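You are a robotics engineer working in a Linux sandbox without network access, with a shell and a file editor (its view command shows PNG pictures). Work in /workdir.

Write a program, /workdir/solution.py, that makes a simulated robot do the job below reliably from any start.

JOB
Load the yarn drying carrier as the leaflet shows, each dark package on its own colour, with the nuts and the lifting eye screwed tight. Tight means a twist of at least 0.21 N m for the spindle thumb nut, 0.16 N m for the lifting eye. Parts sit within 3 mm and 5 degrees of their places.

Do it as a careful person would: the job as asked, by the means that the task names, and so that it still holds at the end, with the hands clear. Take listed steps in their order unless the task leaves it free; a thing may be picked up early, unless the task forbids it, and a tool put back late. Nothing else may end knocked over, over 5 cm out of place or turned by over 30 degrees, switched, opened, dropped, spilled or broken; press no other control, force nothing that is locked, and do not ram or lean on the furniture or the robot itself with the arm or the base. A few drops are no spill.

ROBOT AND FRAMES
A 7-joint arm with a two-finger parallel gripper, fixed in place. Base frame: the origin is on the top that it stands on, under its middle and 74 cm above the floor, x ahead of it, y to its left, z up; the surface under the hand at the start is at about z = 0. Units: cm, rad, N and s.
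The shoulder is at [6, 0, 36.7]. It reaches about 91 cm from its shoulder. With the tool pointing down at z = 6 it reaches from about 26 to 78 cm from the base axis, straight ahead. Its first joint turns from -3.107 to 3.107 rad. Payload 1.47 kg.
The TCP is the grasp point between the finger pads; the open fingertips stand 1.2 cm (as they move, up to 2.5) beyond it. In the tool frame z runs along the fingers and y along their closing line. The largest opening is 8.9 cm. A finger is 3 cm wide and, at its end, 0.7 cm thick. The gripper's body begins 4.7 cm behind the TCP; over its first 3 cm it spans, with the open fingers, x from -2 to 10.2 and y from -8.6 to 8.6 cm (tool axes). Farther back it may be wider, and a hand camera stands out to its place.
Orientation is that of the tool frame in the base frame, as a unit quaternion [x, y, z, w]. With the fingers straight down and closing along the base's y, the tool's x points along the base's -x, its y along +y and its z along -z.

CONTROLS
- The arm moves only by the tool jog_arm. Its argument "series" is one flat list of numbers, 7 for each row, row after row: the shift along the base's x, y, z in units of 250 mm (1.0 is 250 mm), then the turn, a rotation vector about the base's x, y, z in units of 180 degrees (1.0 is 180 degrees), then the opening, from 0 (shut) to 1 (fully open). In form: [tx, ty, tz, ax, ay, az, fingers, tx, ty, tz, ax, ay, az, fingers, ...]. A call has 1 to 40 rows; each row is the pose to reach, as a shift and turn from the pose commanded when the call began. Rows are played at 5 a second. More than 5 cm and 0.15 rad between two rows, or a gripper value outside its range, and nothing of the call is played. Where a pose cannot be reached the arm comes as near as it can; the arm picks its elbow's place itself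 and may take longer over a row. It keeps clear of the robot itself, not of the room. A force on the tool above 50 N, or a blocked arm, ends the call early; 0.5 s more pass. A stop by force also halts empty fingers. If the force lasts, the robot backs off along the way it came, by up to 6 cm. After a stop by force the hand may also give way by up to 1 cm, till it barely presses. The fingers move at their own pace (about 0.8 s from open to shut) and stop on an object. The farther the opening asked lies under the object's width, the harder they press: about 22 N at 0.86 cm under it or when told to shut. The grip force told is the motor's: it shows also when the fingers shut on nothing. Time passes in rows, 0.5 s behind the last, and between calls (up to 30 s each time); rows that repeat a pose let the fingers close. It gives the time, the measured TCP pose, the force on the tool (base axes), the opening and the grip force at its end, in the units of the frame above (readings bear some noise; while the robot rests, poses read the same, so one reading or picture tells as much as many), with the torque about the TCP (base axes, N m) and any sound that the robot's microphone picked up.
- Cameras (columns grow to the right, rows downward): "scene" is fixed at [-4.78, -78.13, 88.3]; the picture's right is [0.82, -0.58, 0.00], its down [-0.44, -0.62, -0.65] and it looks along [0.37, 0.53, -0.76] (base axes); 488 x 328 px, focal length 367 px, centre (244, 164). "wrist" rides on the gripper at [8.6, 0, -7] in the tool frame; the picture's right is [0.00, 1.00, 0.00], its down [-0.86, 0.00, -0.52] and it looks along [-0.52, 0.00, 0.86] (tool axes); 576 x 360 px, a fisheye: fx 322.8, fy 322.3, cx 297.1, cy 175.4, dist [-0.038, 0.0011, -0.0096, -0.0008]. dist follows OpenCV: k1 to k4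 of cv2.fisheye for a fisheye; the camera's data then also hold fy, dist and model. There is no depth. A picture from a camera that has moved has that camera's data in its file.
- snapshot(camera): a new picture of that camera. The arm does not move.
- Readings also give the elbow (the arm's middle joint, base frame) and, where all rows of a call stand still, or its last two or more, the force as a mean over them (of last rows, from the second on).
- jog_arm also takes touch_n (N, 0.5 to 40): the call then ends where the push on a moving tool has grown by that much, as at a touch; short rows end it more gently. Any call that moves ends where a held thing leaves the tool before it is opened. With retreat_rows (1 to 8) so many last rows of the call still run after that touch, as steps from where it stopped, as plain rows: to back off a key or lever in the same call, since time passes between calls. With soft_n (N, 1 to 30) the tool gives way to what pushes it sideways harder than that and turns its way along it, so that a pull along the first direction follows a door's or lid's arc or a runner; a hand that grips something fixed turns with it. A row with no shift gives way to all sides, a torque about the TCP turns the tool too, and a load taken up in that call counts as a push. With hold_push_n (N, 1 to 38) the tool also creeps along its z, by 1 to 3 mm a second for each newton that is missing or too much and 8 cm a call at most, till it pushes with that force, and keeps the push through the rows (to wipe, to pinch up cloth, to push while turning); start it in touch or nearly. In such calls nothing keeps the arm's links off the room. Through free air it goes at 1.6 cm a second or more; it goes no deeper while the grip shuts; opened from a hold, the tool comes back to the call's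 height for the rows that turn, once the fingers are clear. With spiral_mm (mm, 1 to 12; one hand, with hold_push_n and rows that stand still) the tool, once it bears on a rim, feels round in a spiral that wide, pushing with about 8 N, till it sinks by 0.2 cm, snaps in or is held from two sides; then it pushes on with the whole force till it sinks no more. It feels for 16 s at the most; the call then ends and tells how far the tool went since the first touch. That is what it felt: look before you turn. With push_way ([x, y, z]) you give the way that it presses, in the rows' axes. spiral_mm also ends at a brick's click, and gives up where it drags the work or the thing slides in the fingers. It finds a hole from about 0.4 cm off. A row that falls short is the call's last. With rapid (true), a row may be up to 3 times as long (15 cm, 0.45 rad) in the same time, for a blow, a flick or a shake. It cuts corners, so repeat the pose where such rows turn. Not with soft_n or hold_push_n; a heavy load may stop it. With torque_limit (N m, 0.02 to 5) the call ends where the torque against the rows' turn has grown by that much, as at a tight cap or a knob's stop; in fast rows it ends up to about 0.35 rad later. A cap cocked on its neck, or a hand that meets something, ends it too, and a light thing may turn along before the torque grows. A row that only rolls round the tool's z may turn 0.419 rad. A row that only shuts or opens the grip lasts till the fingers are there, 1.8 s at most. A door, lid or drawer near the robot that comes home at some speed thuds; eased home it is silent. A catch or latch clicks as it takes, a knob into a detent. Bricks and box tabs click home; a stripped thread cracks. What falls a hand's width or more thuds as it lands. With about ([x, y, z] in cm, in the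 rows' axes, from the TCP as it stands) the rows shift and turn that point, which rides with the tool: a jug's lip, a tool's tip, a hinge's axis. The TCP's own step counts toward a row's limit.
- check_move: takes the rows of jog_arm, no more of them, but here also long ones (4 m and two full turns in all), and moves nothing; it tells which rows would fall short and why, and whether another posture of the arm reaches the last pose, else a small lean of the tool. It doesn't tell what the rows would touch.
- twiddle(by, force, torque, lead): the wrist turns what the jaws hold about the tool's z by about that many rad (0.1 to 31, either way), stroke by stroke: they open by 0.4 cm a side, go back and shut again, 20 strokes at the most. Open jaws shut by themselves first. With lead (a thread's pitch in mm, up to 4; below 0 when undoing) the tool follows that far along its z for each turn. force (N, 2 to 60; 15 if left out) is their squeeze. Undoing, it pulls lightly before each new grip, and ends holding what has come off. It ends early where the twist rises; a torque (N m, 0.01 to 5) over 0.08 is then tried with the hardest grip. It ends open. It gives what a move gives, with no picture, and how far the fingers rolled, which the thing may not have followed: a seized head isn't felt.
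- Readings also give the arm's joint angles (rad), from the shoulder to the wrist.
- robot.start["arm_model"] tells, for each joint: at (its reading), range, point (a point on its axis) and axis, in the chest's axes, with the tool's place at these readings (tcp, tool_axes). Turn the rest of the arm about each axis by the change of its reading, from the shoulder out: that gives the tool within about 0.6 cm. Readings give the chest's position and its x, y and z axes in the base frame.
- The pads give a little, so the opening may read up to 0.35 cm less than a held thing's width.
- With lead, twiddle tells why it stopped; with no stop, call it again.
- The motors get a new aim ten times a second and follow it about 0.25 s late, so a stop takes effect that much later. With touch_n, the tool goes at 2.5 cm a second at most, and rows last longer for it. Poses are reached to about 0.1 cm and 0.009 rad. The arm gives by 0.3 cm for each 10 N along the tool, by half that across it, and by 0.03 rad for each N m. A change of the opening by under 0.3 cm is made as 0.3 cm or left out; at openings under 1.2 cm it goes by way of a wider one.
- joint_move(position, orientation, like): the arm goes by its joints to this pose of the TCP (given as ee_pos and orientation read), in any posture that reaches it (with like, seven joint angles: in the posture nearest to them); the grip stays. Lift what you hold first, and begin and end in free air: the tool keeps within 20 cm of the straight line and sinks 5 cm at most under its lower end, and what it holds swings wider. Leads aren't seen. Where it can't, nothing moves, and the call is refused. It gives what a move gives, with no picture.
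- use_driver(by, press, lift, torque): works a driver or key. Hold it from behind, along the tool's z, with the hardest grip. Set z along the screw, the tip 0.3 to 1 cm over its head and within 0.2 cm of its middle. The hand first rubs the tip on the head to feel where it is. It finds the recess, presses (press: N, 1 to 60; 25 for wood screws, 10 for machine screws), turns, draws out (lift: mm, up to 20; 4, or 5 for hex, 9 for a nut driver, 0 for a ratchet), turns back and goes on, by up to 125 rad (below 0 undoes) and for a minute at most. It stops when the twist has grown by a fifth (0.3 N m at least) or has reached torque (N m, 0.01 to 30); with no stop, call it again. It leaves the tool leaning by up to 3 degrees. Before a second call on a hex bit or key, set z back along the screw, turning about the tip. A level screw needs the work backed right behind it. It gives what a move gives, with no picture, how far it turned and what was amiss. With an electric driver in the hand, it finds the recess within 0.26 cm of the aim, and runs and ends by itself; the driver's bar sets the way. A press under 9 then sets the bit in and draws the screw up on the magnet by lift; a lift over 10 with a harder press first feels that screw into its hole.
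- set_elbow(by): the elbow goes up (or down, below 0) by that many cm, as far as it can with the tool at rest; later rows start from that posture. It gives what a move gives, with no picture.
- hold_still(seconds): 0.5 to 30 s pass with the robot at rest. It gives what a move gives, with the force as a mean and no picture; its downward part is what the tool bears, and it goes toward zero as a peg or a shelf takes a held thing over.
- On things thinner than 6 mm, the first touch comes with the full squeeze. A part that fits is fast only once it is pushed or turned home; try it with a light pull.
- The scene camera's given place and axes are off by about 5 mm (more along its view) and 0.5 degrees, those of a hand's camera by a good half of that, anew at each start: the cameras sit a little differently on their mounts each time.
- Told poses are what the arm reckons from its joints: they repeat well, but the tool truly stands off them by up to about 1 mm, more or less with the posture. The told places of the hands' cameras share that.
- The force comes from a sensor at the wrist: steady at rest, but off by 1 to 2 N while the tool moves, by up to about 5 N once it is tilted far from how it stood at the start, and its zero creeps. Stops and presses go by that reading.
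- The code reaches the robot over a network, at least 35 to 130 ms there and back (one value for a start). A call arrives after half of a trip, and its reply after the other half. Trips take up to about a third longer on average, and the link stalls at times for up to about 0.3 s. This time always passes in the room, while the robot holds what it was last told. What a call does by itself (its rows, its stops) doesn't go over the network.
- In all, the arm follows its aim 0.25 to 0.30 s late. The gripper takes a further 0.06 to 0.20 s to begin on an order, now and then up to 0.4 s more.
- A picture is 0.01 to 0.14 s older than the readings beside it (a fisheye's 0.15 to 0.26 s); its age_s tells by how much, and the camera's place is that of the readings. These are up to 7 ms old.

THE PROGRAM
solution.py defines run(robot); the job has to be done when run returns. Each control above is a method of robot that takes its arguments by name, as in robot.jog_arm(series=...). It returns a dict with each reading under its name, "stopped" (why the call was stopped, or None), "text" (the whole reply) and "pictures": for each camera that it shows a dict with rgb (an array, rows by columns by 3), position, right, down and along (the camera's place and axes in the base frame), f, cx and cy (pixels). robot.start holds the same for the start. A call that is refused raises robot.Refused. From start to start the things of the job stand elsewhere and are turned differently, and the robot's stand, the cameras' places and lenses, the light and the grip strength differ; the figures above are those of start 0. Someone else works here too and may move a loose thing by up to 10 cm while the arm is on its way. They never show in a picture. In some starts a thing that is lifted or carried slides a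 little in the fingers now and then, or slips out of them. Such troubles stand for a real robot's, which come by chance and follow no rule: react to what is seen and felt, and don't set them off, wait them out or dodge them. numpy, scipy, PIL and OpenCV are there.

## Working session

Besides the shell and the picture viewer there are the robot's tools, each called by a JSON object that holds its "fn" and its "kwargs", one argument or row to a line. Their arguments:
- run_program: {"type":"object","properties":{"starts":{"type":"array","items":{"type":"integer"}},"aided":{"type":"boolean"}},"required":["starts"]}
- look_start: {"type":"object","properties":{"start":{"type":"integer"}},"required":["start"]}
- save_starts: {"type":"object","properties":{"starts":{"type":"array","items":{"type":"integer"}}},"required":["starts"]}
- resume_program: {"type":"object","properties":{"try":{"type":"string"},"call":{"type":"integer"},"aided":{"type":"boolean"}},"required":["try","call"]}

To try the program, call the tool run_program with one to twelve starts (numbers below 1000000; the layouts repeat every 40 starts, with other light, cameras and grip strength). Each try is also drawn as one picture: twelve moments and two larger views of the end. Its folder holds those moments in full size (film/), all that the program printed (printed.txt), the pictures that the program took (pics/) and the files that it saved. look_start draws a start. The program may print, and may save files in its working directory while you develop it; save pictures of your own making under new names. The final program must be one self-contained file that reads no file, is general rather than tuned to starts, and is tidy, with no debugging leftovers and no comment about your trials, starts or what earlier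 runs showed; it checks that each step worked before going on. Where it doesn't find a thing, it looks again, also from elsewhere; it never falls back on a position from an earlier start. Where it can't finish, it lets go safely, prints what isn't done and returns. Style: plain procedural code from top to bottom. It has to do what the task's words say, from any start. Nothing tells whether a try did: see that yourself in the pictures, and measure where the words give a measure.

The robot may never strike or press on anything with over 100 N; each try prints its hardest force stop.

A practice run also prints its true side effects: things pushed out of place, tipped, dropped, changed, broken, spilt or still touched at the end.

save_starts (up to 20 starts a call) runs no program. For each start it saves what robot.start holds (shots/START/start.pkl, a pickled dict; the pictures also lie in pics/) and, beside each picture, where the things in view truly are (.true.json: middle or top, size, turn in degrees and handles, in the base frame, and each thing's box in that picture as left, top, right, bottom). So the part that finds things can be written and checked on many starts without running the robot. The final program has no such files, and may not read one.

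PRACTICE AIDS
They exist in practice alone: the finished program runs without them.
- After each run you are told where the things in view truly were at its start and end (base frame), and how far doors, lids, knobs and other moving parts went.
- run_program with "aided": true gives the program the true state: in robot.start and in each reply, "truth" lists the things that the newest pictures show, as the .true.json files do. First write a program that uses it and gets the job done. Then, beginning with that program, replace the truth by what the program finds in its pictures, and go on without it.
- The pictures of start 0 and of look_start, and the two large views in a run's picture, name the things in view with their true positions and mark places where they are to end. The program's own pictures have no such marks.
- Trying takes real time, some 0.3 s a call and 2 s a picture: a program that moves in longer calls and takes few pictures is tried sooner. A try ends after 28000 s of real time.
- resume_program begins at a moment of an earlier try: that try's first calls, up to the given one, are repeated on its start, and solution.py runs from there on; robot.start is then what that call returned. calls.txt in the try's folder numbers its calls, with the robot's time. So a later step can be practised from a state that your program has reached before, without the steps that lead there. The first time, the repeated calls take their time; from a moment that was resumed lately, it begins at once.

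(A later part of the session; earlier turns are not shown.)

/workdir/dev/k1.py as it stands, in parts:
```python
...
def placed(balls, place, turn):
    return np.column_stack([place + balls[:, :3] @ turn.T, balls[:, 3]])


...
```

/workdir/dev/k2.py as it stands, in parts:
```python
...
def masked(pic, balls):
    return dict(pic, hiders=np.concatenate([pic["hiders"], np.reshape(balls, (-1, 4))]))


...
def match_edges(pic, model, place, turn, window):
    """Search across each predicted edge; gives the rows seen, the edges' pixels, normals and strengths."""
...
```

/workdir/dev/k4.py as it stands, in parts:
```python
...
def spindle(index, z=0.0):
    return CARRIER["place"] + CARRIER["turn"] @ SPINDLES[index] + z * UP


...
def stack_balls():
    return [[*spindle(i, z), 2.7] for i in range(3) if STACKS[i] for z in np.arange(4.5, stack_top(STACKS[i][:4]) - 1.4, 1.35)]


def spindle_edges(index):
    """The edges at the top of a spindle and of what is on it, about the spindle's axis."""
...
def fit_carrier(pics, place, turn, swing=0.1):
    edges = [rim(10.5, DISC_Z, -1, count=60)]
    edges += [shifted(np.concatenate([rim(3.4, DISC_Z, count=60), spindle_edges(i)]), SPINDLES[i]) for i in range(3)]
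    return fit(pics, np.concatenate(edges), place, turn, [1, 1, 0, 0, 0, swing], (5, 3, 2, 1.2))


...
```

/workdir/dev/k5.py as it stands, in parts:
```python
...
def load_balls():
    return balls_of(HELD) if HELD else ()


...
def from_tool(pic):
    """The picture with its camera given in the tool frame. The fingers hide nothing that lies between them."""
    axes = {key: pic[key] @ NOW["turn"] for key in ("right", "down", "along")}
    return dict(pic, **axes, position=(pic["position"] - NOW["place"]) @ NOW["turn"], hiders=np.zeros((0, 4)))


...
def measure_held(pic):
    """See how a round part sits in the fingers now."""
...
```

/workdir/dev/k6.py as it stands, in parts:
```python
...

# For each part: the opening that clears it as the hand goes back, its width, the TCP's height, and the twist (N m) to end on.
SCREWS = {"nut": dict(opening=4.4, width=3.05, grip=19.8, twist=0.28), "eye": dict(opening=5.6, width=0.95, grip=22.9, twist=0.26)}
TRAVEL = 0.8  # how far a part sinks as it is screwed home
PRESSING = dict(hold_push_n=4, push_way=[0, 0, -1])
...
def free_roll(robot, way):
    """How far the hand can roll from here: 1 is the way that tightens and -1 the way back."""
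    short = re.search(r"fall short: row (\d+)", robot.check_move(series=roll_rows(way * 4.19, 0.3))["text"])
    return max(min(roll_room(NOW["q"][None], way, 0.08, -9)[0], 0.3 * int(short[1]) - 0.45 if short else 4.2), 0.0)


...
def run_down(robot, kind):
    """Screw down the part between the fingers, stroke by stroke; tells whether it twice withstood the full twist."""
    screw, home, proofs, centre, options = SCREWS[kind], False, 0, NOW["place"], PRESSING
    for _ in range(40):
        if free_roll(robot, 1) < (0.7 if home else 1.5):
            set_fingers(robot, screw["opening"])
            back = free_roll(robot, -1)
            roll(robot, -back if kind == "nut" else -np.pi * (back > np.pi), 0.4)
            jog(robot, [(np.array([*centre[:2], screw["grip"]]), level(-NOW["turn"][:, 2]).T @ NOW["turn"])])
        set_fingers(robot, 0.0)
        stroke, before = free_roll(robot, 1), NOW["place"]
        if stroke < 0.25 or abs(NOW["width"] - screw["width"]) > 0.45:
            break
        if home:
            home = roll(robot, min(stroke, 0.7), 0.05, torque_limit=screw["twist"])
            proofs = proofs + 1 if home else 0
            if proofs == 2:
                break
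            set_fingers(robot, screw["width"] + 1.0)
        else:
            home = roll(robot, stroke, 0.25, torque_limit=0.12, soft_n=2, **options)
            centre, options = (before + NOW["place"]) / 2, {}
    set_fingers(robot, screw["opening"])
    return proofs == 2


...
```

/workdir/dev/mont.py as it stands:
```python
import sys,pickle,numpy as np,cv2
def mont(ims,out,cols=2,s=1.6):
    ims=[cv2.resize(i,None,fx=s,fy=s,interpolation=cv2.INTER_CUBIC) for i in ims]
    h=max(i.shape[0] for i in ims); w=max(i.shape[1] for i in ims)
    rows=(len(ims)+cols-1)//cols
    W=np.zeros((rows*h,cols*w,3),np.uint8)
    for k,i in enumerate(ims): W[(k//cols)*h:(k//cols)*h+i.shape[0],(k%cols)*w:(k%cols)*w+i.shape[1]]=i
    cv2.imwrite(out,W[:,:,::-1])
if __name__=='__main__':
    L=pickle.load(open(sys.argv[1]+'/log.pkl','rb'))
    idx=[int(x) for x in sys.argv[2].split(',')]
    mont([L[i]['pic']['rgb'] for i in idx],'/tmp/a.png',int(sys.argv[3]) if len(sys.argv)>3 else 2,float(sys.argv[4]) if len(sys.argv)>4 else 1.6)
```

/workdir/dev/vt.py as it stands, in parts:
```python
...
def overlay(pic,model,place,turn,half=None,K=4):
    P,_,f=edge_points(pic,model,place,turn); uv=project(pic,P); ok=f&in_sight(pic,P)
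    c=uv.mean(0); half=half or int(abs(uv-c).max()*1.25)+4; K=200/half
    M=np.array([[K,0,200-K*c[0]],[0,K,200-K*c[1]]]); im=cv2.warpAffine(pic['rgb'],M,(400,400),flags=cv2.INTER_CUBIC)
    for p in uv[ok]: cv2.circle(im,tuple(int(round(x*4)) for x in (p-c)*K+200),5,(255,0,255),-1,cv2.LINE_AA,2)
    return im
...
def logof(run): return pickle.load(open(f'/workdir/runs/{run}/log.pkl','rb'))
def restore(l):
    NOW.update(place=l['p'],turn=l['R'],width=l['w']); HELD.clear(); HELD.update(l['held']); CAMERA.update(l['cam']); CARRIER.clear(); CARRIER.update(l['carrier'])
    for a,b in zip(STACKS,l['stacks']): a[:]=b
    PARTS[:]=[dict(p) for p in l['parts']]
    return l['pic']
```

{"fn": "resume_program", "kwargs": {
  "try": "024_start6",
  "call": 297,
  "aided": true
}}

```text
start 6: the program ran to its end; ended at 554 s after 100 calls; force stops 0; side effects: yc nut0 is still touched; picture: runs/025_start6/film.png
truly, at the start (base frame, cm): drying carrier middle [26.9, 7.8, 9.2], turned -87.0 degrees; red yarn package middle [49.8, 39.9, 2.9], turned 72.0 degrees; pink yarn package middle [19.8, 39.4, 3.4], turned 157.0 degrees; package spacer middle [38.3, -14.2, 1.1], turned 163.0 degrees; top plate middle [26.9, -15.2, 1.1], turned 36.0 degrees; green yarn package middle [20.5, 28.0, 3.4], turned -90.0 degrees; yellow yarn package middle [30.0, 28.0, 3.4], turned -90.0 degrees; package spacer middle [34.2, -40.0, 0.6], turned -24.0 degrees; top plate middle [26.8, -24.0, 1.1], turned -159.0 degrees; blue yarn package middle [30.0, 44.0, 3.4], turned -90.0 degrees; white yarn package middle [39.5, 44.0, 3.4], turned -90.0 degrees; package spacer middle [39.5, -26.2, 1.1], turned -90.0 degrees; top plate middle [26.2, -35.4, 0.6], turned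 15.0 degrees; spindle thumb nut middle [20.5, -9.8, 1.4], turned -90.0 degrees; spindle thumb nut middle [20.5, -18.0, 1.4], turned -90.0 degrees; spindle thumb nut middle [20.5, -26.2, 1.4], turned -90.0 degrees
truly, at the end (base frame, cm): drying carrier middle [26.9, 7.8, 9.2], turned -87.0 degrees; red yarn package middle [49.8, 39.9, 2.9], turned 72.0 degrees; pink yarn package middle [19.8, 39.4, 3.4], turned 157.0 degrees; package spacer middle [20.4, 7.5, 9.4], turned 45.0 degrees; top plate middle [26.9, -15.2, 1.1], turned 36.0 degrees; green yarn package middle [20.4, 7.5, 5.9], turned 75.0 degrees; yellow yarn package middle [20.4, 7.5, 12.9], turned 30.0 degrees; package spacer middle [34.2, -40.0, 0.6], turned -24.0 degrees; top plate middle [26.8, -24.0, 1.1], turned -159.0 degrees; blue yarn package middle [30.0, 44.0, 3.4], turned -90.0 degrees; white yarn package middle [39.5, 44.0, 3.4], turned -90.0 degrees; package spacer middle [39.5, -26.2, 1.1], turned -90.0 degrees; top plate middle [20.4, 7.5, 16.4], turned -87.0 degrees; spindle thumb nut middle [20.4, 7.5, 17.8], turned -31.0 degrees; spindle thumb nut middle [20.5, -18.0, 1.4], turned -90.0 degrees; spindle thumb nut middle [20.5, -26.2, 1.4], turned -90.0 degrees
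t: 479.4
ee_pos: [20.42, 7.48, 19.81]
orientation: [0.965, 0.263, -0.003, 0.002]
wrist_force: [0.2, -0.6, 1.0]
wrist_torque: [0.21, 0.05, -0.16]
width: 2.99
gripper_force: 23.8
joint angles: [1.813, -0.693, -0.935, 2.843, 2.431, -0.902, -2.175]
elbow: [13.99, -14.8, 61.19]
joints allow a turn about 
(-40.0, 17.8)
2.99 [0.26, 0.07, -0.14] 23.1
1 0 q7 -2.168 w 2.99 Tz 0.34 (-41.0, 17.8)
1 1 q7 -2.150 w 2.99 Tz 0.09 (-41.0, 17.8)
1 2 q7 -2.133 w 3.04 Tz 0.09 (-42.0, 17.8)
1 3 q7 -2.121 w 3.04 Tz 0.25 (-43.0, 17.8)
1 4 q7 -2.103 w 3.04 Tz 0.27 (-43.0, 17.8)
1 5 q7 -2.082 w 3.07 Tz 0.24 (-43.0, 17.8)
1 6 q7 -2.068 w 3.07 Tz 0.21 (-44.0, 17.8)
1 7 q7 -2.049 w 3.07 Tz 0.24 (-44.0, 17.8)
1 8 q7 -2.032 w 3.07 Tz 0.19 (-44.0, 17.8)
1 9 q7 -2.016 w 3.12 Tz 0.09 (-44.0, 17.8)
1 10 q7 -1.998 w 3.12 Tz 0.21 (-44.0, 17.8)
1 11 q7 -1.983 w 3.12 Tz 0.2 (-44.0, 17.8)
-1 0 q7 -1.995 w 3.12 Tz 0.18 (-44.0, 17.8)
-1 1 q7 -2.012 w 3.12 Tz 0.04 (-44.0, 17.8)
-1 2 q7 -2.028 w 3.07 Tz 0.21 (-44.0, 17.8)
-1 3 q7 -2.047 w 3.07 Tz 0.13 (-44.0, 17.8)
-1 4 q7 -2.061 w 3.07 Tz 0.18 (-44.0, 17.8)
-1 5 q7 -2.080 w 3.04 Tz 0.23 (-44.0, 17.8)
-1 6 q7 -2.096 w 3.04 Tz 0.22 (-44.0, 17.8)
-1 7 q7 -2.112 w 2.99 Tz 0.25 (-44.0, 17.8)
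-1 8 q7 -2.128 w 2.99 Tz 0.24 (-44.0, 17.8)
-1 9 q7 -2.145 w 2.99 Tz 0.14 (-44.0, 17.8)
-1 10 q7 -2.159 w 2.99 Tz -0.3 (-44.0, 17.8)
-1 11 q7 -2.175 w 2.99 Tz -0.08 (-43.0, 17.8)
-1 12 q7 -2.190 w 2.99 Tz -0.23 (-42.0, 17.8)
-1 13 q7 -2.208 w 2.99 Tz -0.33 (-40.0, 17.8)
-1 14 q7 -2.225 w 2.99 Tz -0.14 (-39.0, 17.8)
-1 15 q7 -2.246 w 2.99 Tz 0.16 (-37.0, 17.8)
-1 16 q7 -2.262 w 2.99 Tz -0.17 (-36.0, 17.8)
-1 17 q7 -2.281 w 2.99 Tz -0.1 (-34.0, 17.8)
-1 18 q7 -2.302 w 2.99 Tz -0.21 (-33.0, 17.8)
-1 19 q7 -2.321 w 2.99 Tz 0.18 (-31.0, 17.8)
```

```bash
cd /workdir; cat > solution.py <<'E'
import numpy as np
def run(robot):
    def nut(r):
        t=[x for x in r.get('truth',[]) if 'nut' in x['name'] and x['centre'][2]>15]
        return t[0] if t else {}
    r=robot.snapshot(camera='wrist'); print(nut(r))
    r=robot.jog_arm(series=np.ravel([[0,0,0,0,0,0.1*i/np.pi,0] for i in range(1,6)]).tolist())
    for i in range(36):
        r=robot.jog_arm(series=[0,0,0,0,0,-0.055/np.pi,0]); T=[robot.hold_still(seconds=0.5) for _ in range(8)]
        z=np.array([t['wrist_torque'][2] for t in T]); s=robot.snapshot(camera='wrist')
        print(i,'q7 %.3f'%r['joint angles'][6],'w',r['width'],'Tz %.2f +- %.2f'%(z.mean(),z.std()),nut(T[-1]).get('yaw'),nut(s).get('yaw'))
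E
```

```text
(no output)
```

{"fn": "resume_program", "kwargs": {
  "try": "024_start6",
  "call": 297,
  "aided": true
}}

```text
start 6: the program ran to its end; ended at 843 s after 362 calls; force stops 0; side effects: yc nut0 is still touched; picture: runs/026_start6/film.png
truly, at the start (base frame, cm): drying carrier middle [26.9, 7.8, 9.2], turned -87.0 degrees; red yarn package middle [49.8, 39.9, 2.9], turned 72.0 degrees; pink yarn package middle [19.8, 39.4, 3.4], turned 157.0 degrees; package spacer middle [38.3, -14.2, 1.1], turned 163.0 degrees; top plate middle [26.9, -15.2, 1.1], turned 36.0 degrees; green yarn package middle [20.5, 28.0, 3.4], turned -90.0 degrees; yellow yarn package middle [30.0, 28.0, 3.4], turned -90.0 degrees; package spacer middle [34.2, -40.0, 0.6], turned -24.0 degrees; top plate middle [26.8, -24.0, 1.1], turned -159.0 degrees; blue yarn package middle [30.0, 44.0, 3.4], turned -90.0 degrees; white yarn package middle [39.5, 44.0, 3.4], turned -90.0 degrees; package spacer middle [39.5, -26.2, 1.1], turned -90.0 degrees; top plate middle [26.2, -35.4, 0.6], turned 15.0 degrees; spindle thumb nut middle [20.5, -9.8, 1.4], turned -90.0 degrees; spindle thumb nut middle [20.5, -18.0, 1.4], turned -90.0 degrees; spindle thumb nut middle [20.5, -26.2, 1.4], turned -90.0 degrees
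truly, at the end (base frame, cm): drying carrier middle [26.9, 7.8, 9.2], turned -87.0 degrees; red yarn package middle [49.8, 39.9, 2.9], turned 72.0 degrees; pink yarn package middle [19.8, 39.4, 3.4], turned 157.0 degrees; package spacer middle [20.4, 7.5, 9.4], turned 45.0 degrees; top plate middle [26.9, -15.2, 1.1], turned 36.0 degrees; green yarn package middle [20.4, 7.5, 5.9], turned 75.0 degrees; yellow yarn package middle [20.4, 7.5, 12.9], turned 30.0 degrees; package spacer middle [34.2, -40.0, 0.6], turned -24.0 degrees; top plate middle [26.8, -24.0, 1.1], turned -159.0 degrees; blue yarn package middle [30.0, 44.0, 3.4], turned -90.0 degrees; white yarn package middle [39.5, 44.0, 3.4], turned -90.0 degrees; top plate middle [20.4, 7.5, 16.4], turned -88.0 degrees; spindle thumb nut middle [20.4, 7.5, 17.8], turned -48.0 degrees; spindle thumb nut middle [20.5, -18.0, 1.4], turned -90.0 degrees; spindle thumb nut middle [20.5, -26.2, 1.4], turned -90.0 degrees; lifting eye middle [27.5, 37.8, 1.4], turned -61.0 degrees
{'name': 'spindle thumb nut', 'centre': [20.4, 7.5, 17.8], 'size': [3.1, 3.0, 1.7], 'yaw': -40.0, 'tilt': 0, 'foot_top_z': [17.0, 18.7]}
0 q7 -2.494 w 2.99 Tz -0.01 +- 0.09 -16.0 -16.0
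1 q7 -2.454 w 2.96 Tz 0.03 +- 0.10 -19.0 -19.0
2 q7 -2.416 w 2.96 Tz 0.05 +- 0.14 -21.0 -21.0
3 q7 -2.375 w 2.96 Tz 0.05 +- 0.15 -25.0 -25.0
4 q7 -2.340 w 2.99 Tz -0.02 +- 0.20 -28.0 -28.0
5 q7 -2.306 w 2.99 Tz 0.08 +- 0.15 -31.0 -31.0
6 q7 -2.271 w 2.99 Tz 0.12 +- 0.16 -34.0 -33.0
7 q7 -2.229 w 2.99 Tz 0.09 +- 0.17 -37.0 -37.0
8 q7 -2.194 w 2.99 Tz 0.22 +- 0.17 -39.0 -39.0
9 q7 -2.159 w 2.99 Tz 0.20 +- 0.17 -42.0 -42.0
10 q7 -2.119 w 2.99 Tz 0.22 +- 0.17 -45.0 -45.0
11 q7 -2.086 w 3.04 Tz 0.18 +- 0.06 -46.0 -46.0
12 q7 -2.047 w 3.07 Tz 0.17 +- 0.08 -47.0 -47.0
13 q7 -2.007 w 3.07 Tz 0.12 +- 0.09 -47.0 -47.0
14 q7 -1.967 w 3.12 Tz 0.05 +- 0.05 -47.0 -47.0
15 q7 -1.934 w 3.12 Tz 0.05 +- 0.09 -47.0 -47.0
16 q7 -1.895 w 3.12 Tz -0.00 +- 0.07 -47.0 -47.0
17 q7 -1.857 w 3.12 Tz 0.01 +- 0.08 -47.0 -47.0
18 q7 -1.819 w 3.12 Tz -0.06 +- 0.10 -47.0 -47.0
19 q7 -1.780 w 3.07 Tz -0.14 +- 0.10 -46.0 -46.0
20 q7 -1.744 w 3.04 Tz -0.11 +- 0.08 -45.0 -45.0
21 q7 -1.710 w 2.96 Tz 0.02 +- 0.17 -45.0 -45.0
22 q7 -1.677 w 2.99 Tz 0.20 +- 0.16 -46.0 -46.0
23 q7 -1.634 w 3.04 Tz 0.25 +- 0.10 -48.0 -48.0
24 q7 -1.597 w 3.07 Tz 0.16 +- 0.11 -48.0 -48.0
25 q7 -1.557 w 3.07 Tz 0.11 +- 0.11 -48.0 -48.0
26 q7 -1.522 w 3.12 Tz 0.04 +- 0.12 -48.0 -48.0
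27 q7 -1.491 w 3.12 Tz -0.00 +- 0.10 -48.0 -48.0
28 q7 -1.449 w 3.12 Tz 0.00 +- 0.12 -48.0 -48.0
29 q7 -1.403 w 3.12 Tz 0.03 +- 0.12 -48.0 -48.0
30 q7 -1.363 w 3.12 Tz -0.11 +- 0.12 -48.0 -48.0
31 q7 -1.323 w 3.07 Tz -0.12 +- 0.14 -47.0 -47.0
32 q7 -1.285 w 2.99 Tz 0.05 +- 0.07 -46.0 -46.0
33 q7 -1.251 w 2.96 Tz 0.09 +- 0.16 -47.0 -47.0
34 q7 -1.215 w 2.99 Tz -0.01 +- 0.07 -48.0 -48.0
35 q7 -1.171 w 3.04 Tz 0.21 +- 0.15 -48.0 -48.0
```

```bash
cd /workdir; cat > solution.py <<'E'
import numpy as np
from scipy.spatial.transform import Rotation
def run(robot):
    S={}
    def nut(r):
        t=[x for x in r.get('truth',[]) if 'nut' in x['name'] and x['centre'][2]>15]
        return t[0]['yaw'] if t else None
    def J(rows,**k):
        S['r']=robot.jog_arm(series=np.ravel(rows).tolist(),**k); return S['r']
    def roll(a,step,w,**k):
        n=int(abs(a)/step)+1
        return J([[0,0,0,0,0,-a*i/n/np.pi,w/8.9] for i in range(1,n+1)],**k)
    def grip(w): return J([[0,0,0,0,0,0,w/8.9]])
    R0=Rotation.from_quat(robot.start['orientation']); P0=np.array(robot.start['ee_pos'])
    def home(dz=0,ahead=0.0):
        grip(4.4); r=S['r']; v=(Rotation.from_rotvec([0,0,-ahead])*R0*Rotation.from_quat(r['orientation']).inv()).as_rotvec(); d=P0+[0,0,dz]-r['ee_pos']; n=int(np.linalg.norm(v)/0.13)+1
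        J([[*(d/25*i/n),*(v/np.pi*i/n),4.4/8.9] for i in range(1,n+1)])
    def undo():
        for _ in range(4):
            home(0,1.2); grip(0)
            for i in range(10):
                if nut(S['r'])>-24: return
                roll(-0.15,0.15,0)
    robot.snapshot(camera='wrist')
    def T(name,f,dz=0,w=0):
        undo(); y0=nut(S['r']); home(dz); grip(w); r=f(); y1=nut(r); st=r['stopped']; grip(4.4); print(name,y0,'->',y1,nut(S['r']),str(st)[:50],r.get('heard',''))
    T('twiddle .3',lambda:robot.twiddle(by=3,torque=0.3,lead=1.25))
    T('twiddle .5',lambda:robot.twiddle(by=3,torque=0.5,lead=1.25))
    T('slow',lambda:roll(1.5,0.05,0))
    T('mid',lambda:roll(1.5,0.15,0))
    T('fast',lambda:roll(1.5,0.4,0))
    T('soft',lambda:roll(1.5,0.15,0,soft_n=2))
    T('w2.1',lambda:roll(1.5,0.15,2.1),w=2.1)
    T('low',lambda:roll(1.5,0.15,0),dz=-0.25)
    T('high',lambda:roll(1.5,0.15,0),dz=0.5)
    T('push',lambda:roll(1.5,0.15,0,hold_push_n=5,push_way=[0,0,-1]))
    T('mid',lambda:roll(1.5,0.15,0))
E
```

```text
(no output)
```

{"fn": "resume_program", "kwargs": {
  "try": "024_start6",
  "call": 297,
  "aided": true
}}

```text
start 6: the program ran to its end; ended at 729 s after 161 calls; force stops 0; side effects: none; picture: runs/027_start6/film.png
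truly, at the start (base frame, cm): drying carrier middle [26.9, 7.8, 9.2], turned -87.0 degrees; red yarn package middle [49.8, 39.9, 2.9], turned 72.0 degrees; pink yarn package middle [19.8, 39.4, 3.4], turned 157.0 degrees; package spacer middle [38.3, -14.2, 1.1], turned 163.0 degrees; top plate middle [26.9, -15.2, 1.1], turned 36.0 degrees; green yarn package middle [20.5, 28.0, 3.4], turned -90.0 degrees; yellow yarn package middle [30.0, 28.0, 3.4], turned -90.0 degrees; package spacer middle [34.2, -40.0, 0.6], turned -24.0 degrees; top plate middle [26.8, -24.0, 1.1], turned -159.0 degrees; blue yarn package middle [30.0, 44.0, 3.4], turned -90.0 degrees; white yarn package middle [39.5, 44.0, 3.4], turned -90.0 degrees; package spacer middle [39.5, -26.2, 1.1], turned -90.0 degrees; top plate middle [26.2, -35.4, 0.6], turned 15.0 degrees; spindle thumb nut middle [20.5, -9.8, 1.4], turned -90.0 degrees; spindle thumb nut middle [20.5, -18.0, 1.4], turned -90.0 degrees; spindle thumb nut middle [20.5, -26.2, 1.4], turned -90.0 degrees
truly, at the end (base frame, cm): drying carrier middle [26.8, 7.7, 9.2], turned -88.0 degrees; red yarn package middle [49.8, 39.9, 2.9], turned 72.0 degrees; pink yarn package middle [19.8, 39.4, 3.4], turned 157.0 degrees; package spacer middle [20.3, 7.5, 9.4], turned 45.0 degrees; top plate middle [26.9, -15.2, 1.1], turned 36.0 degrees; green yarn package middle [20.3, 7.4, 5.9], turned 75.0 degrees; yellow yarn package middle [20.3, 7.4, 12.9], turned 30.0 degrees; package spacer middle [34.2, -40.0, 0.6], turned -24.0 degrees; top plate middle [26.8, -24.0, 1.1], turned -159.0 degrees; blue yarn package middle [30.0, 44.0, 3.4], turned -90.0 degrees; white yarn package middle [39.5, 44.0, 3.4], turned -90.0 degrees;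 top plate middle [20.3, 7.5, 16.4], turned -87.0 degrees; spindle thumb nut middle [20.3, 7.5, 17.8], turned -46.0 degrees; spindle thumb nut middle [20.5, -18.0, 1.4], turned -90.0 degrees; spindle thumb nut middle [20.5, -26.2, 1.4], turned -90.0 degrees; lifting eye middle [27.5, 37.8, 1.4], turned -61.0 degrees
twiddle .3 -23.0 -> -34.0 -34.0 the twist at the wrist rose to the torque asked fo 
twiddle .5 -21.0 -> -45.0 -45.0 the twist at the wrist rose to the torque asked fo 
slow -16.0 -> -46.0 -46.0 None 
mid -16.0 -> -47.0 -47.0 None 
fast -15.0 -> -50.0 -50.0 None 
soft -16.0 -> -46.0 -46.0 None 
w2.1 -16.0 -> -42.0 -42.0 None 
low -16.0 -> -46.0 -46.0 None 
high -16.0 -> -43.0 -43.0 None 
push -18.0 -> -44.0 -44.0 None 
mid -17.0 -> -46.0 -46.0 None
```

```bash
cd /workdir; cat > solution.py <<'E'
import numpy as np
def run(robot):
    def eye(r):
        t=[x for x in r.get('truth',[]) if 'eye' in x['name']]
        return t[0] if t else {}
    r=robot.snapshot(camera='wrist'); print(eye(r), r['gripper_force'])
    r=robot.jog_arm(series=np.ravel([[0,0,0,0,0,0.1*i/np.pi,0] for i in range(1,9)]).tolist())
    for i in range(24):
        r=robot.jog_arm(series=[0,0,0,0,0,-0.055/np.pi,0]); T=[robot.hold_still(seconds=0.5) for _ in range(6)]
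        z=np.array([t['wrist_torque'][2] for t in T])
        print(i,'q7 %.3f'%r['joint angles'][6],'w',r['width'],'Tz %.2f +- %.2f'%(z.mean(),z.std()),eye(T[-1]).get('yaw'),r.get('heard',''))
E
```

```text
(no output)
```

{"fn": "resume_program", "kwargs": {
  "try": "024_start6",
  "call": 468,
  "aided": true
}}

```text
start 6: the program crashed; ended at 714 s after 1 calls; force stops 0; side effects: yc eye is still touched; picture: runs/028_start6/film.png
truly, at the start (base frame, cm): drying carrier middle [26.9, 7.8, 9.2], turned -87.0 degrees; red yarn package middle [49.8, 39.9, 2.9], turned 72.0 degrees; pink yarn package middle [19.8, 39.4, 3.4], turned 157.0 degrees; package spacer middle [38.3, -14.2, 1.1], turned 163.0 degrees; top plate middle [26.9, -15.2, 1.1], turned 36.0 degrees; green yarn package middle [20.5, 28.0, 3.4], turned -90.0 degrees; yellow yarn package middle [30.0, 28.0, 3.4], turned -90.0 degrees; package spacer middle [34.2, -40.0, 0.6], turned -24.0 degrees; top plate middle [26.8, -24.0, 1.1], turned -159.0 degrees; blue yarn package middle [30.0, 44.0, 3.4], turned -90.0 degrees; white yarn package middle [39.5, 44.0, 3.4], turned -90.0 degrees; package spacer middle [39.5, -26.2, 1.1], turned -90.0 degrees; top plate middle [26.2, -35.4, 0.6], turned 15.0 degrees; spindle thumb nut middle [20.5, -9.8, 1.4], turned -90.0 degrees; spindle thumb nut middle [20.5, -18.0, 1.4], turned -90.0 degrees; spindle thumb nut middle [20.5, -26.2, 1.4], turned -90.0 degrees
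truly, at the end (base frame, cm): drying carrier middle [26.9, 7.8, 9.2], turned -87.0 degrees; red yarn package middle [49.8, 39.9, 2.9], turned 72.0 degrees; pink yarn package middle [19.8, 39.4, 3.4], turned 157.0 degrees; package spacer middle [20.4, 7.5, 9.4], turned 45.0 degrees; top plate middle [26.9, -15.2, 1.1], turned 36.0 degrees; green yarn package middle [20.4, 7.5, 5.9], turned 75.0 degrees; yellow yarn package middle [20.4, 7.5, 12.9], turned 30.0 degrees; package spacer middle [34.2, -40.0, 0.6], turned -24.0 degrees; top plate middle [26.8, -24.0, 1.1], turned -159.0 degrees; blue yarn package middle [30.0, 44.0, 3.4], turned -96.0 degrees; white yarn package middle [39.5, 44.0, 3.4], turned -90.0 degrees; package spacer middle [39.5, -26.2, 1.1], turned -90.0 degrees; top plate middle [20.4, 7.5, 16.4], turned -87.0 degrees; spindle thumb nut middle [20.4, 7.5, 17.8], turned -40.0 degrees; spindle thumb nut middle [20.5, -18.0, 1.4], turned -90.0 degrees; spindle thumb nut middle [20.5, -26.2, 1.4], turned -90.0 degrees
Traceback (most recent call last):
  File "solution.py", line 6, in run
    r=robot.snapshot(camera='wrist'); print(eye(r), r['gripper_force'])
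                                                    ~^^^^^^^^^^^^^^^^^
KeyError: 'gripper_force'
```

```bash
cd /workdir; sed -i "s/, r\['gripper_force'\]//" solution.py; cat runs/028_start6/printed.txt | head -3
```

```text
Traceback (most recent call last):
```

{"fn": "resume_program", "kwargs": {
  "try": "024_start6",
  "call": 468,
  "aided": true
}}

```text
start 6: the program ran to its end; ended at 899 s after 170 calls; force stops 0; side effects: yc eye is still touched; picture: runs/029_start6/film.png
truly, at the start (base frame, cm): drying carrier middle [26.9, 7.8, 9.2], turned -87.0 degrees; red yarn package middle [49.8, 39.9, 2.9], turned 72.0 degrees; pink yarn package middle [19.8, 39.4, 3.4], turned 157.0 degrees; package spacer middle [38.3, -14.2, 1.1], turned 163.0 degrees; top plate middle [26.9, -15.2, 1.1], turned 36.0 degrees; green yarn package middle [20.5, 28.0, 3.4], turned -90.0 degrees; yellow yarn package middle [30.0, 28.0, 3.4], turned -90.0 degrees; package spacer middle [34.2, -40.0, 0.6], turned -24.0 degrees; top plate middle [26.8, -24.0, 1.1], turned -159.0 degrees; blue yarn package middle [30.0, 44.0, 3.4], turned -90.0 degrees; white yarn package middle [39.5, 44.0, 3.4], turned -90.0 degrees; package spacer middle [39.5, -26.2, 1.1], turned -90.0 degrees; top plate middle [26.2, -35.4, 0.6], turned 15.0 degrees; spindle thumb nut middle [20.5, -9.8, 1.4], turned -90.0 degrees; spindle thumb nut middle [20.5, -18.0, 1.4], turned -90.0 degrees; spindle thumb nut middle [20.5, -26.2, 1.4], turned -90.0 degrees
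truly, at the end (base frame, cm): drying carrier middle [26.9, 7.8, 9.2], turned -88.0 degrees; red yarn package middle [49.8, 39.9, 2.9], turned 72.0 degrees; pink yarn package middle [19.8, 39.4, 3.4], turned 157.0 degrees; package spacer middle [20.4, 7.5, 9.4], turned 45.0 degrees; top plate middle [26.9, -15.2, 1.1], turned 36.0 degrees; green yarn package middle [20.4, 7.5, 5.9], turned 75.0 degrees; yellow yarn package middle [20.5, 7.5, 12.9], turned 30.0 degrees; package spacer middle [34.2, -40.0, 0.6], turned -24.0 degrees; top plate middle [26.8, -24.0, 1.1], turned -159.0 degrees; blue yarn package middle [30.0, 44.0, 3.4], turned -96.0 degrees; white yarn package middle [39.5, 44.0, 3.4], turned -90.0 degrees; package spacer middle [39.5, -26.2, 1.1], turned -90.0 degrees; top plate middle [20.4, 7.5, 16.4], turned -87.0 degrees; spindle thumb nut middle [20.4, 7.5, 17.8], turned -40.0 degrees; spindle thumb nut middle [20.5, -18.0, 1.4], turned -90.0 degrees; spindle thumb nut middle [20.5, -26.2, 1.4], turned -90.0 degrees
{}
0 q7 -0.344 w 0.99 Tz 0.01 +- 0.00 None 
1 q7 -0.300 w 0.99 Tz 0.04 +- 0.01 None 
2 q7 -0.251 w 0.99 Tz 0.03 +- 0.00 None 
3 q7 -0.208 w 0.99 Tz 0.04 +- 0.00 None 
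4 q7 -0.159 w 0.99 Tz 0.04 +- 0.00 None 
5 q7 -0.115 w 0.99 Tz 0.03 +- 0.01 None 
6 q7 -0.072 w 0.99 Tz 0.03 +- 0.00 None 
7 q7 -0.023 w 0.99 Tz 0.07 +- 0.00 None 
8 q7 0.017 w 0.99 Tz 0.10 +- 0.00 None 
9 q7 0.066 w 0.99 Tz 0.12 +- 0.00 None 
10 q7 0.110 w 0.99 Tz 0.17 +- 0.01 None 
11 q7 0.155 w 0.99 Tz 0.18 +- 0.00 None 
12 q7 0.197 w 0.99 Tz 0.23 +- 0.01 None 
13 q7 0.243 w 0.99 Tz 0.28 +- 0.01 None 
14 q7 0.288 w 0.99 Tz 0.28 +- 0.01 None 
15 q7 0.333 w 0.99 Tz 0.30 +- 0.01 None 
16 q7 0.365 w 0.99 Tz 0.80 +- 0.01 None 
17 q7 0.415 w 1.2 Tz 0.79 +- 0.02 None 
18 q7 0.459 w 1.35 Tz 0.80 +- 0.01 None 
19 q7 0.506 w 1.51 Tz 0.79 +- 0.01 None 
20 q7 0.555 w 1.69 Tz 0.81 +- 0.01 None 
21 q7 0.609 w 1.85 Tz 0.83 +- 0.01 None 
22 q7 0.658 w 2.0 Tz 0.85 +- 0.01 None 
23 q7 0.703 w 2.13 Tz 0.78 +- 0.01 None
```

```bash
cd /workdir; python3 - <<'E'
s=open('dev/k6.py').read()
s=s.replace('''# For each part: the opening that clears it as the hand goes back, its width, the TCP's height, and the twist (N m) to end on.
SCREWS = {"nut": dict(opening=4.4, width=3.05, grip=19.8, twist=0.28), "eye": dict(opening=5.6, width=0.95, grip=22.9, twist=0.26)}
''','''# For each part: the opening that clears it as the hand goes back, its width, the TCP's height, the twist (N m) that it must
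# withstand, and how much farther the hand then rolls: a nut is turned on until the pads slip over its knurl.
SCREWS = {"nut": dict(opening=4.4, width=3.05, grip=19.8, twist=0.28, beyond=0.6),
          "eye": dict(opening=5.6, width=0.95, grip=22.9, twist=0.36, beyond=0.0)}
''')
s=s.replace('''        if free_roll(robot, 1) < (0.7 if home else 1.5):''','''        if free_roll(robot, 1) < 1.5:''')
s=s.replace('''            home = roll(robot, min(stroke, 0.7), 0.05, torque_limit=screw["twist"])
            proofs = proofs + 1 if home else 0
            if proofs == 2:
''','''            home = roll(robot, min(stroke, 0.8), 0.05, torque_limit=screw["twist"])
            proofs = proofs + 1 if home else 0
            if home and screw["beyond"]:
                roll(robot, min(free_roll(robot, 1), screw["beyond"]), 0.15)
            if proofs == 2:
''')
open('dev/k6.py','w').write(s)
E
show(){ awk "/do_step $2/{f=1} f{print} /< do_step/{if(f)exit}" runs/024_start$1/trace.txt | cut -c1-190 | head -$3; }
echo 32; show 32 "0 plate" 12; echo 21; show 21 "0 plate" 12; echo 21n; show 21 "0 nut" 45;  echo 18; show 18 "0 nut" 30
```

```text
32
 > do_step 0 plate plate t=327
  > take {plate [ 25.09 -34.72   0.  ]} t=327
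   way 127 rank 0 cost 2.5 z[ 0.  0. -1.] x[-0. -1. -0.] q[-1.07  0.52 -0.    2.47  0.    0.16  0.5 ]
   snap 22 [ 25.12 -34.76  10.25]
     fit recheck ([ 25.   -34.68   0.6 ], z[-0.  0.  1.], 0.66)
     fit recheck ([ 24.98 -34.69   0.6 ], z[0.03 0.03 1.  ], 0.69)
   < recheck { } {plate [ 25.09 -34.72   0.  ]} = True
   #181 jog_arm touch_=5 p [ 24.98 -34.73   2.27] w 6.53 F [-0.1, 0.5, 0.5] T [-0.1, 0.0, 0.0] q7 0.5   
   < reach_down 5.24 = True
   < shut_on {plate [ 25.   -34.68   0.  ]} 5.24 = True
   #184 jog_arm  p [ 25.09 -34.68  31.52] w 0.17 F [0.3, 0.4, 0.1] T [-0.07, 0.06, 0.0] q7 0.5 STOP row 8: the held thing left the tool; the commande  
  < take  = False
21
 > do_step 0 plate plate t=194
  > take {plate [30.03 -2.86  0.5 ]} t=194
   way 77 rank 0 cost 2.4 z[-0.  0. -1.] x[ 0.26 -0.97 -0.  ] q[-0.15  0.34  0.06  2.97  0.12 -0.17  1.1 ]
   snap 21 [30.06 -2.89 10.78]
     fit recheck ([30.09 -2.92  1.1 ], z[-0.  0.  1.], 0.57)
     fit recheck ([30.09 -2.96  1.1 ], z[-0.    0.05  1.  ], 0.64)
   < recheck { } {plate [30.03 -2.86  0.5 ]} = True
   #127 jog_arm touch_=5 p [29.95 -2.91  2.76] w 6.56 F [0.3, -0.2, 0.5] T [0.04, 0.06, 0.01] q7 1.1   
   < reach_down 5.24 = True
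   < shut_on {plate [30.09 -2.92  0.5 ]} 5.24 = True
   #130 jog_arm  p [30.28 -2.89 16.16] w 0.0 F [0.2, -0.5, 0.2] T [0.07, 0.03, 0.0] q7 1.3 STOP row 4: the held thing left the tool; the commande  
  < take  = False
21n
 > do_step 0 nut nut t=352
  > take {nut [ 21.4  -13.89   0.5 ]} t=352
   way 42 rank 0 cost 12.6 z[ 0.1   0.38 -0.92] x[-0.24 -0.89 -0.39] q[-1.03  0.3   0.13  2.83  0.84  0.38  0.1 ]
   snap 43 [ 21.82 -15.23  11.39]
     fit recheck ([ 21.48 -13.85   1.35], z[0. 0. 1.], 0.65)
     fit recheck ([ 21.48 -13.85   1.35], z[0. 0. 1.], 0.65)
   < recheck { } {nut [ 21.4  -13.89   0.5 ]} = True
   #224 jog_arm touch_=5 p [ 21.38 -14.62   3.85] w 4.36 F [0.5, -0.4, 1.5] T [0.04, 0.08, 0.07] q7 0.1 STOP row 8: the force on the tool changed by as much a  
   #225 jog_arm touch_=5 p [ 21.28 -14.6    3.84] w 4.36 F [0.3, -0.3, 1.6] T [-0.01, 0.09, 0.06] q7 0.1 STOP row 2: the force on the tool changed by as much a  
   #228 jog_arm touch_=5 p [ 21.26 -14.61   3.95] w 3.56 F [-0.3, -0.6, 0.9] T [0.04, 0.01, 0.02] q7 0.1 STOP row 3: the force on the tool changed by as much a  
   #229 jog_arm touch_=5 p [ 21.26 -14.61   3.95] w 3.56 F [0.2, -0.4, 1.6] T [0.02, 0.08, 0.06] q7 0.1 STOP row 3: the force on the tool changed by as much a  
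   < reach_down 3.10 = False
   way 33 rank 0 cost 11.6 z[ 0.17  0.1  -0.98] x[-0.85 -0.49 -0.2 ] q[ 1.25 -0.66 -2.08  2.99  1.02 -0.44  0.7 ]
   snap 44 [ 22.12 -14.9   11.33]
     fit recheck ([ 21.43 -13.9    1.35], z[0. 0. 1.], 0.66)
     fit recheck ([ 21.43 -13.9    1.35], z[0. 0. 1.], 0.66)
   < recheck { } {nut [ 21.48 -13.85   0.5 ]} = True
   #241 jog_arm touch_=5 p [ 21.09 -14.01   3.57] w 4.36 F [0.5, -0.4, 1.6] T [0.08, 0.1, 0.03] q7 0.5 STOP row 8: the force on the tool changed by as much a  
   #242 jog_arm touch_=5 p [ 21.09 -14.04   3.56] w 4.36 F [0.3, -0.4, 1.9] T [0.11, 0.14, 0.05] q7 0.5 STOP row 1: the force on the tool changed by as much a  
   #245 jog_arm touch_=5 p [ 21.08 -14.06   3.65] w 3.56 F [0.3, -0.2, 2.0] T [0.02, 0.09, 0.04] q7 0.5 STOP row 3: the force on the tool changed by as much a  
   #246 jog_arm touch_=5 p [ 21.1  -14.1    3.63] w 3.56 F [0.3, -0.3, 1.0] T [0.03, 0.1, 0.03] q7 0.5 STOP row 2: the force on the tool changed by as much a  
   < reach_down 3.10 = False
   way 47 rank 0 cost 12.7 z[-0.05  0.19 -0.98] x[ 0.25 -0.95 -0.2 ] q[-1.21  0.28  0.32  2.95 -0.09  0.1   0.5 ]
   snap 45 [ 22.31 -14.81  11.26]
     fit recheck ([ 21.41 -13.87   1.35], z[-0.  0.  1.], 0.63)
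     fit recheck ([ 21.41 -13.87   1.35], z[-0.  0.  1.], 0.63)
   < recheck { } {nut [ 21.43 -13.9    0.5 ]} = True
   #258 jog_arm touch_=5 p [ 21.57 -14.21   3.73] w 4.36 F [0.6, -0.5, 1.7] T [0.02, 0.08, 0.03] q7 0.6 STOP row 8: the force on the tool changed by as much a  
   #259 jog_arm touch_=5 p [ 21.54 -14.18   3.73] w 4.36 F [0.2, 0.2, 1.6] T [0.04, 0.06, 0.01] q7 0.6 STOP row 2: the force on the tool changed by as much a  
   #262 jog_arm touch_=5 p [ 21.51 -14.21   3.8 ] w 3.56 F [0.2, -0.1, 1.2] T [0.01, 0.08, 0.02] q7 0.6 STOP row 3: the force on the tool changed by as much a  
   #263 jog_arm touch_=5 p [ 21.55 -14.21   3.8 ] w 3.56 F [0.5, -0.4, 1.6] T [0.02, 0.1, 0.03] q7 0.6 STOP row 2: the force on the tool changed by as much a  
   < reach_down 3.10 = False
  < take  = False
  > free_hand  t=420
  < free_hand  = True
  > survey  t=422
   snap 46 [ 22.03 -39.32  34.57]
   snap 47 [ 44.32 -18.28  34.54]
   snap 48 [46.5  12.52 34.55]
   snap 49 [27.44 36.6  34.61]
   snap 50 [29.5  35.33 34.55]
   snap 51 [47.29 10.11 34.54]
   snap 52 [ 43.27 -20.4   34.55]
   snap 53 [ 19.67 -40.17  34.58]
   < find_carrier  = True
18
 > do_step 0 nut nut t=297
  > take {nut [20.3  -9.79  0.5 ]} t=297
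   way 68 rank 0 cost 4.9 z[-0.28  0.28 -0.92] x[ 0.65 -0.65 -0.39] q[-0.44  0.28 -0.14  2.86  0.3   0.41 -0.1 ]
   snap 24 [ 24.12 -12.54  11.39]
     fit recheck ([20.26 -9.7   1.35], z[-0.  0.  1.], 0.72)
     fit recheck ([20.26 -9.7   1.35], z[-0.  0.  1.], 0.72)
   < recheck { } {nut [20.3  -9.79  0.5 ]} = True
   #172 jog_arm touch_=5 p [ 20.82 -10.2    3.44] w 4.45 F [-1.0, 0.6, 0.5] T [-0.1, -0.16, -0.02] q7 -0.1   
   < reach_down 3.10 = True
   < shut_on {nut [20.26 -9.7   0.5 ]} 3.10 = True
  < take  = True
  > screw_on 0 t=317
   > hover 0 17.00 t=317
    way 113 rank 0 cost 0.4 z[-0.34 -0.19 -0.92] x[ 0.8   0.46 -0.39] q[ 0.27 -0.5   0.31  2.86  0.15  1.17 -0.1 ]
    snap 25 [17.88  7.82 23.21]
    < measure_held { } = True
      held [ 0.43 -0.    3.01] [-0.39  0.   -0.92] -> [0.29 0.06 3.01] [-0.39 -0.   -0.92]
    < aim { } 0 = None
   < hover  = False
  < screw_on  = False
  > free_hand  t=324
   > put_down  t=326
    way 126 rank 0 cost 0.6 z[-0.34 -0.2  -0.92] x[ 0.8   0.46 -0.39] q[0.99 0.63 0.38 2.23 0.12 0.6  0.7 ]
    snap 26 [ 8.23 39.95 34.01]
    #188 jog_arm touch_=3 p [ 8.28 40.05  2.99] w 3.07 F [-1.5, -0.2, 0.7] T [0.01, -0.23, 0.04] q7 0.9 STOP row 13: the force on the tool changed by as much   
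    #189 jog_arm touch_=3 p [ 8.29 40.05  2.99] w 3.07 F [-1.4, -0.2, 0.8] T [0.01, -0.24, 0.04] q7 0.9 STOP row 2: the force on the tool changed by as much a  
   < put_down  = True
  < free_hand  = True
  > survey  t=346
   snap 27 [ 21.97 -39.33  34.52]
```

```bash
cd /workdir; for f in runs/02[0-4]_start*/trace.txt; do awk -v f=$f '/> do_step/{d=$3" "$5} /held thing left/{print f,d,$4,$5,$6,$7}' $f; done; cat dev/t15.py; python3 dev/t15.py 024_start21:43 024_start21:44 024_start18:25 024_start21:21
```

```text
runs/021_start1/trace.txt  [29.87 49.14 18.87] w
runs/022_start0/trace.txt 3 eye [27.27 3.36 17. ]
runs/022_start0/trace.txt 3 eye [27.58 3.31 22.29] w
runs/022_start1/trace.txt 0 green [20.19 37.84 22.72] w
runs/022_start1/trace.txt 1 plate [ 28.12 -15.69 5.76]
runs/022_start1/trace.txt 1 plate [28.08 1.01 6.18] w
runs/022_start1/trace.txt 3 eye [30.02 49.16 44.12] w
runs/022_start1/trace.txt 3 eye [21.72 50.57 41.08] w
runs/022_start16/trace.txt 0 green [19.85 27.87 17.74] w
runs/022_start48/trace.txt 2 nut [ 8.82 46.58 17.26]
runs/024_start21/trace.txt 0 plate [30.28 -2.89 16.16] w
runs/024_start32/trace.txt 0 plate [ 25.09 -34.68 31.52]
from vt import *
from PIL import Image
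ims=[]
for a in sys.argv[1:]:
    run,i=a.split(':'); L=logof(run); l=L[int(i)]; ims.append(l['pic']['rgb'])
    print(a,l['p'],[ (t['centre'],t.get('tilt')) for t in l['truth'] if 'eye' in t['name']])
while len(ims)%2: ims.append(0*ims[0])
Image.fromarray(np.vstack([np.hstack(ims[i:i+2]) for i in range(0,len(ims),2)])).save('pics/m.png')
024_start21:43 [ 21.82 -15.23  11.39] []
024_start21:44 [ 22.12 -14.9   11.33] []
024_start18:25 [17.88  7.82 23.21] []
024_start21:21 [30.06 -2.89 10.78] []
```

View /workdir/pics/m.png

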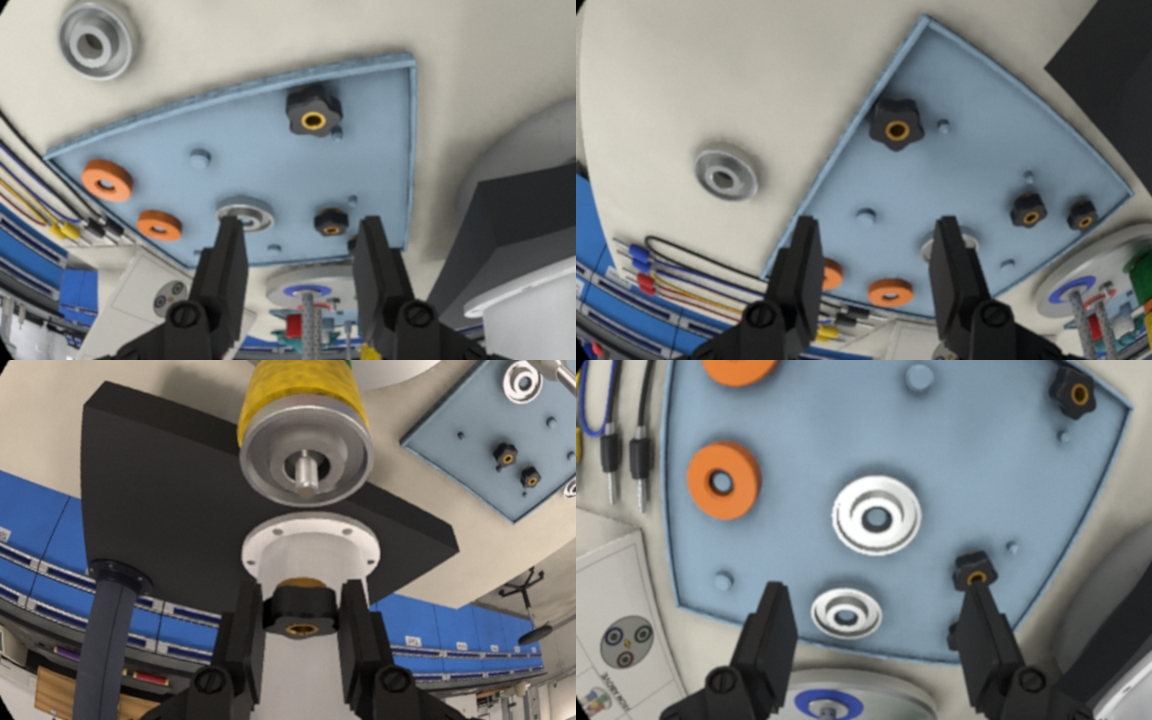

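```bash
cd /workdir; cat > dev/t19.py <<'E'
from vt import *
L=logof('024_start18'); pic=restore(L[25]); measure_held(from_tool(pic))
p=masked(masked(pic, stack_balls()), placed(load_balls(), NOW["place"], NOW["turn"]))
print(CARRIER['place'],spindle(0),[t['centre'] for t in L[25]['truth'] if 'plate' in t['name'] or 'carrier' in t['name']])
for sw in (0,.1): r=fit_carrier([p],CARRIER['place'],CARRIER['turn'],sw); print(r[0],r[2])
for q in (p,pic):
    print(len(match_edges(q,spindle_edges(0),spindle(0),np.eye(3),3)[0]),len(spindle_edges(0)))
    r=fit([q], spindle_edges(0), spindle(0), np.eye(3), [0.3, 0.3, 0, 0, 0, 0], (10,6,3, 2, 1.5)); print(r[0],r[2])
from PIL import Image
Image.fromarray(np.hstack([overlay(p,spindle_edges(0),spindle(0),np.eye(3)),overlay(p,spindle_edges(0),r[0],np.eye(3))])).save('pics/m.png')
E
python3 dev/t19.py; cat dev/truth.py | head -30
```

```text
[26.63  9.27 -0.  ] [20.13  9.2  -0.  ] [[26.8, 9.2, 9.2], [30.0, -9.8, 1.1], [20.3, 9.1, 16.4], [28.0, -33.6, 0.6]]
[26.62  9.29 -0.  ] 0.2835913952916182
[26.6   9.41 -0.  ] 0.308838756411323
108 148
[20.3   8.89 -0.  ] 0.6619809525194023
108 148
[20.3   8.89 -0.  ] 0.6624519100209872
import json,pickle,numpy as np
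def truth(n):
    T={}
    for cam in ('scene','wrist'):
        for t in json.load(open(f'/workdir/shots/{n}/pics/000_{cam}.true.json'))['things']:
            T[(t['name'],tuple(t['centre']))]=t
    return list(T.values())
LAY=[n for n in range(40) if n!=5]
```

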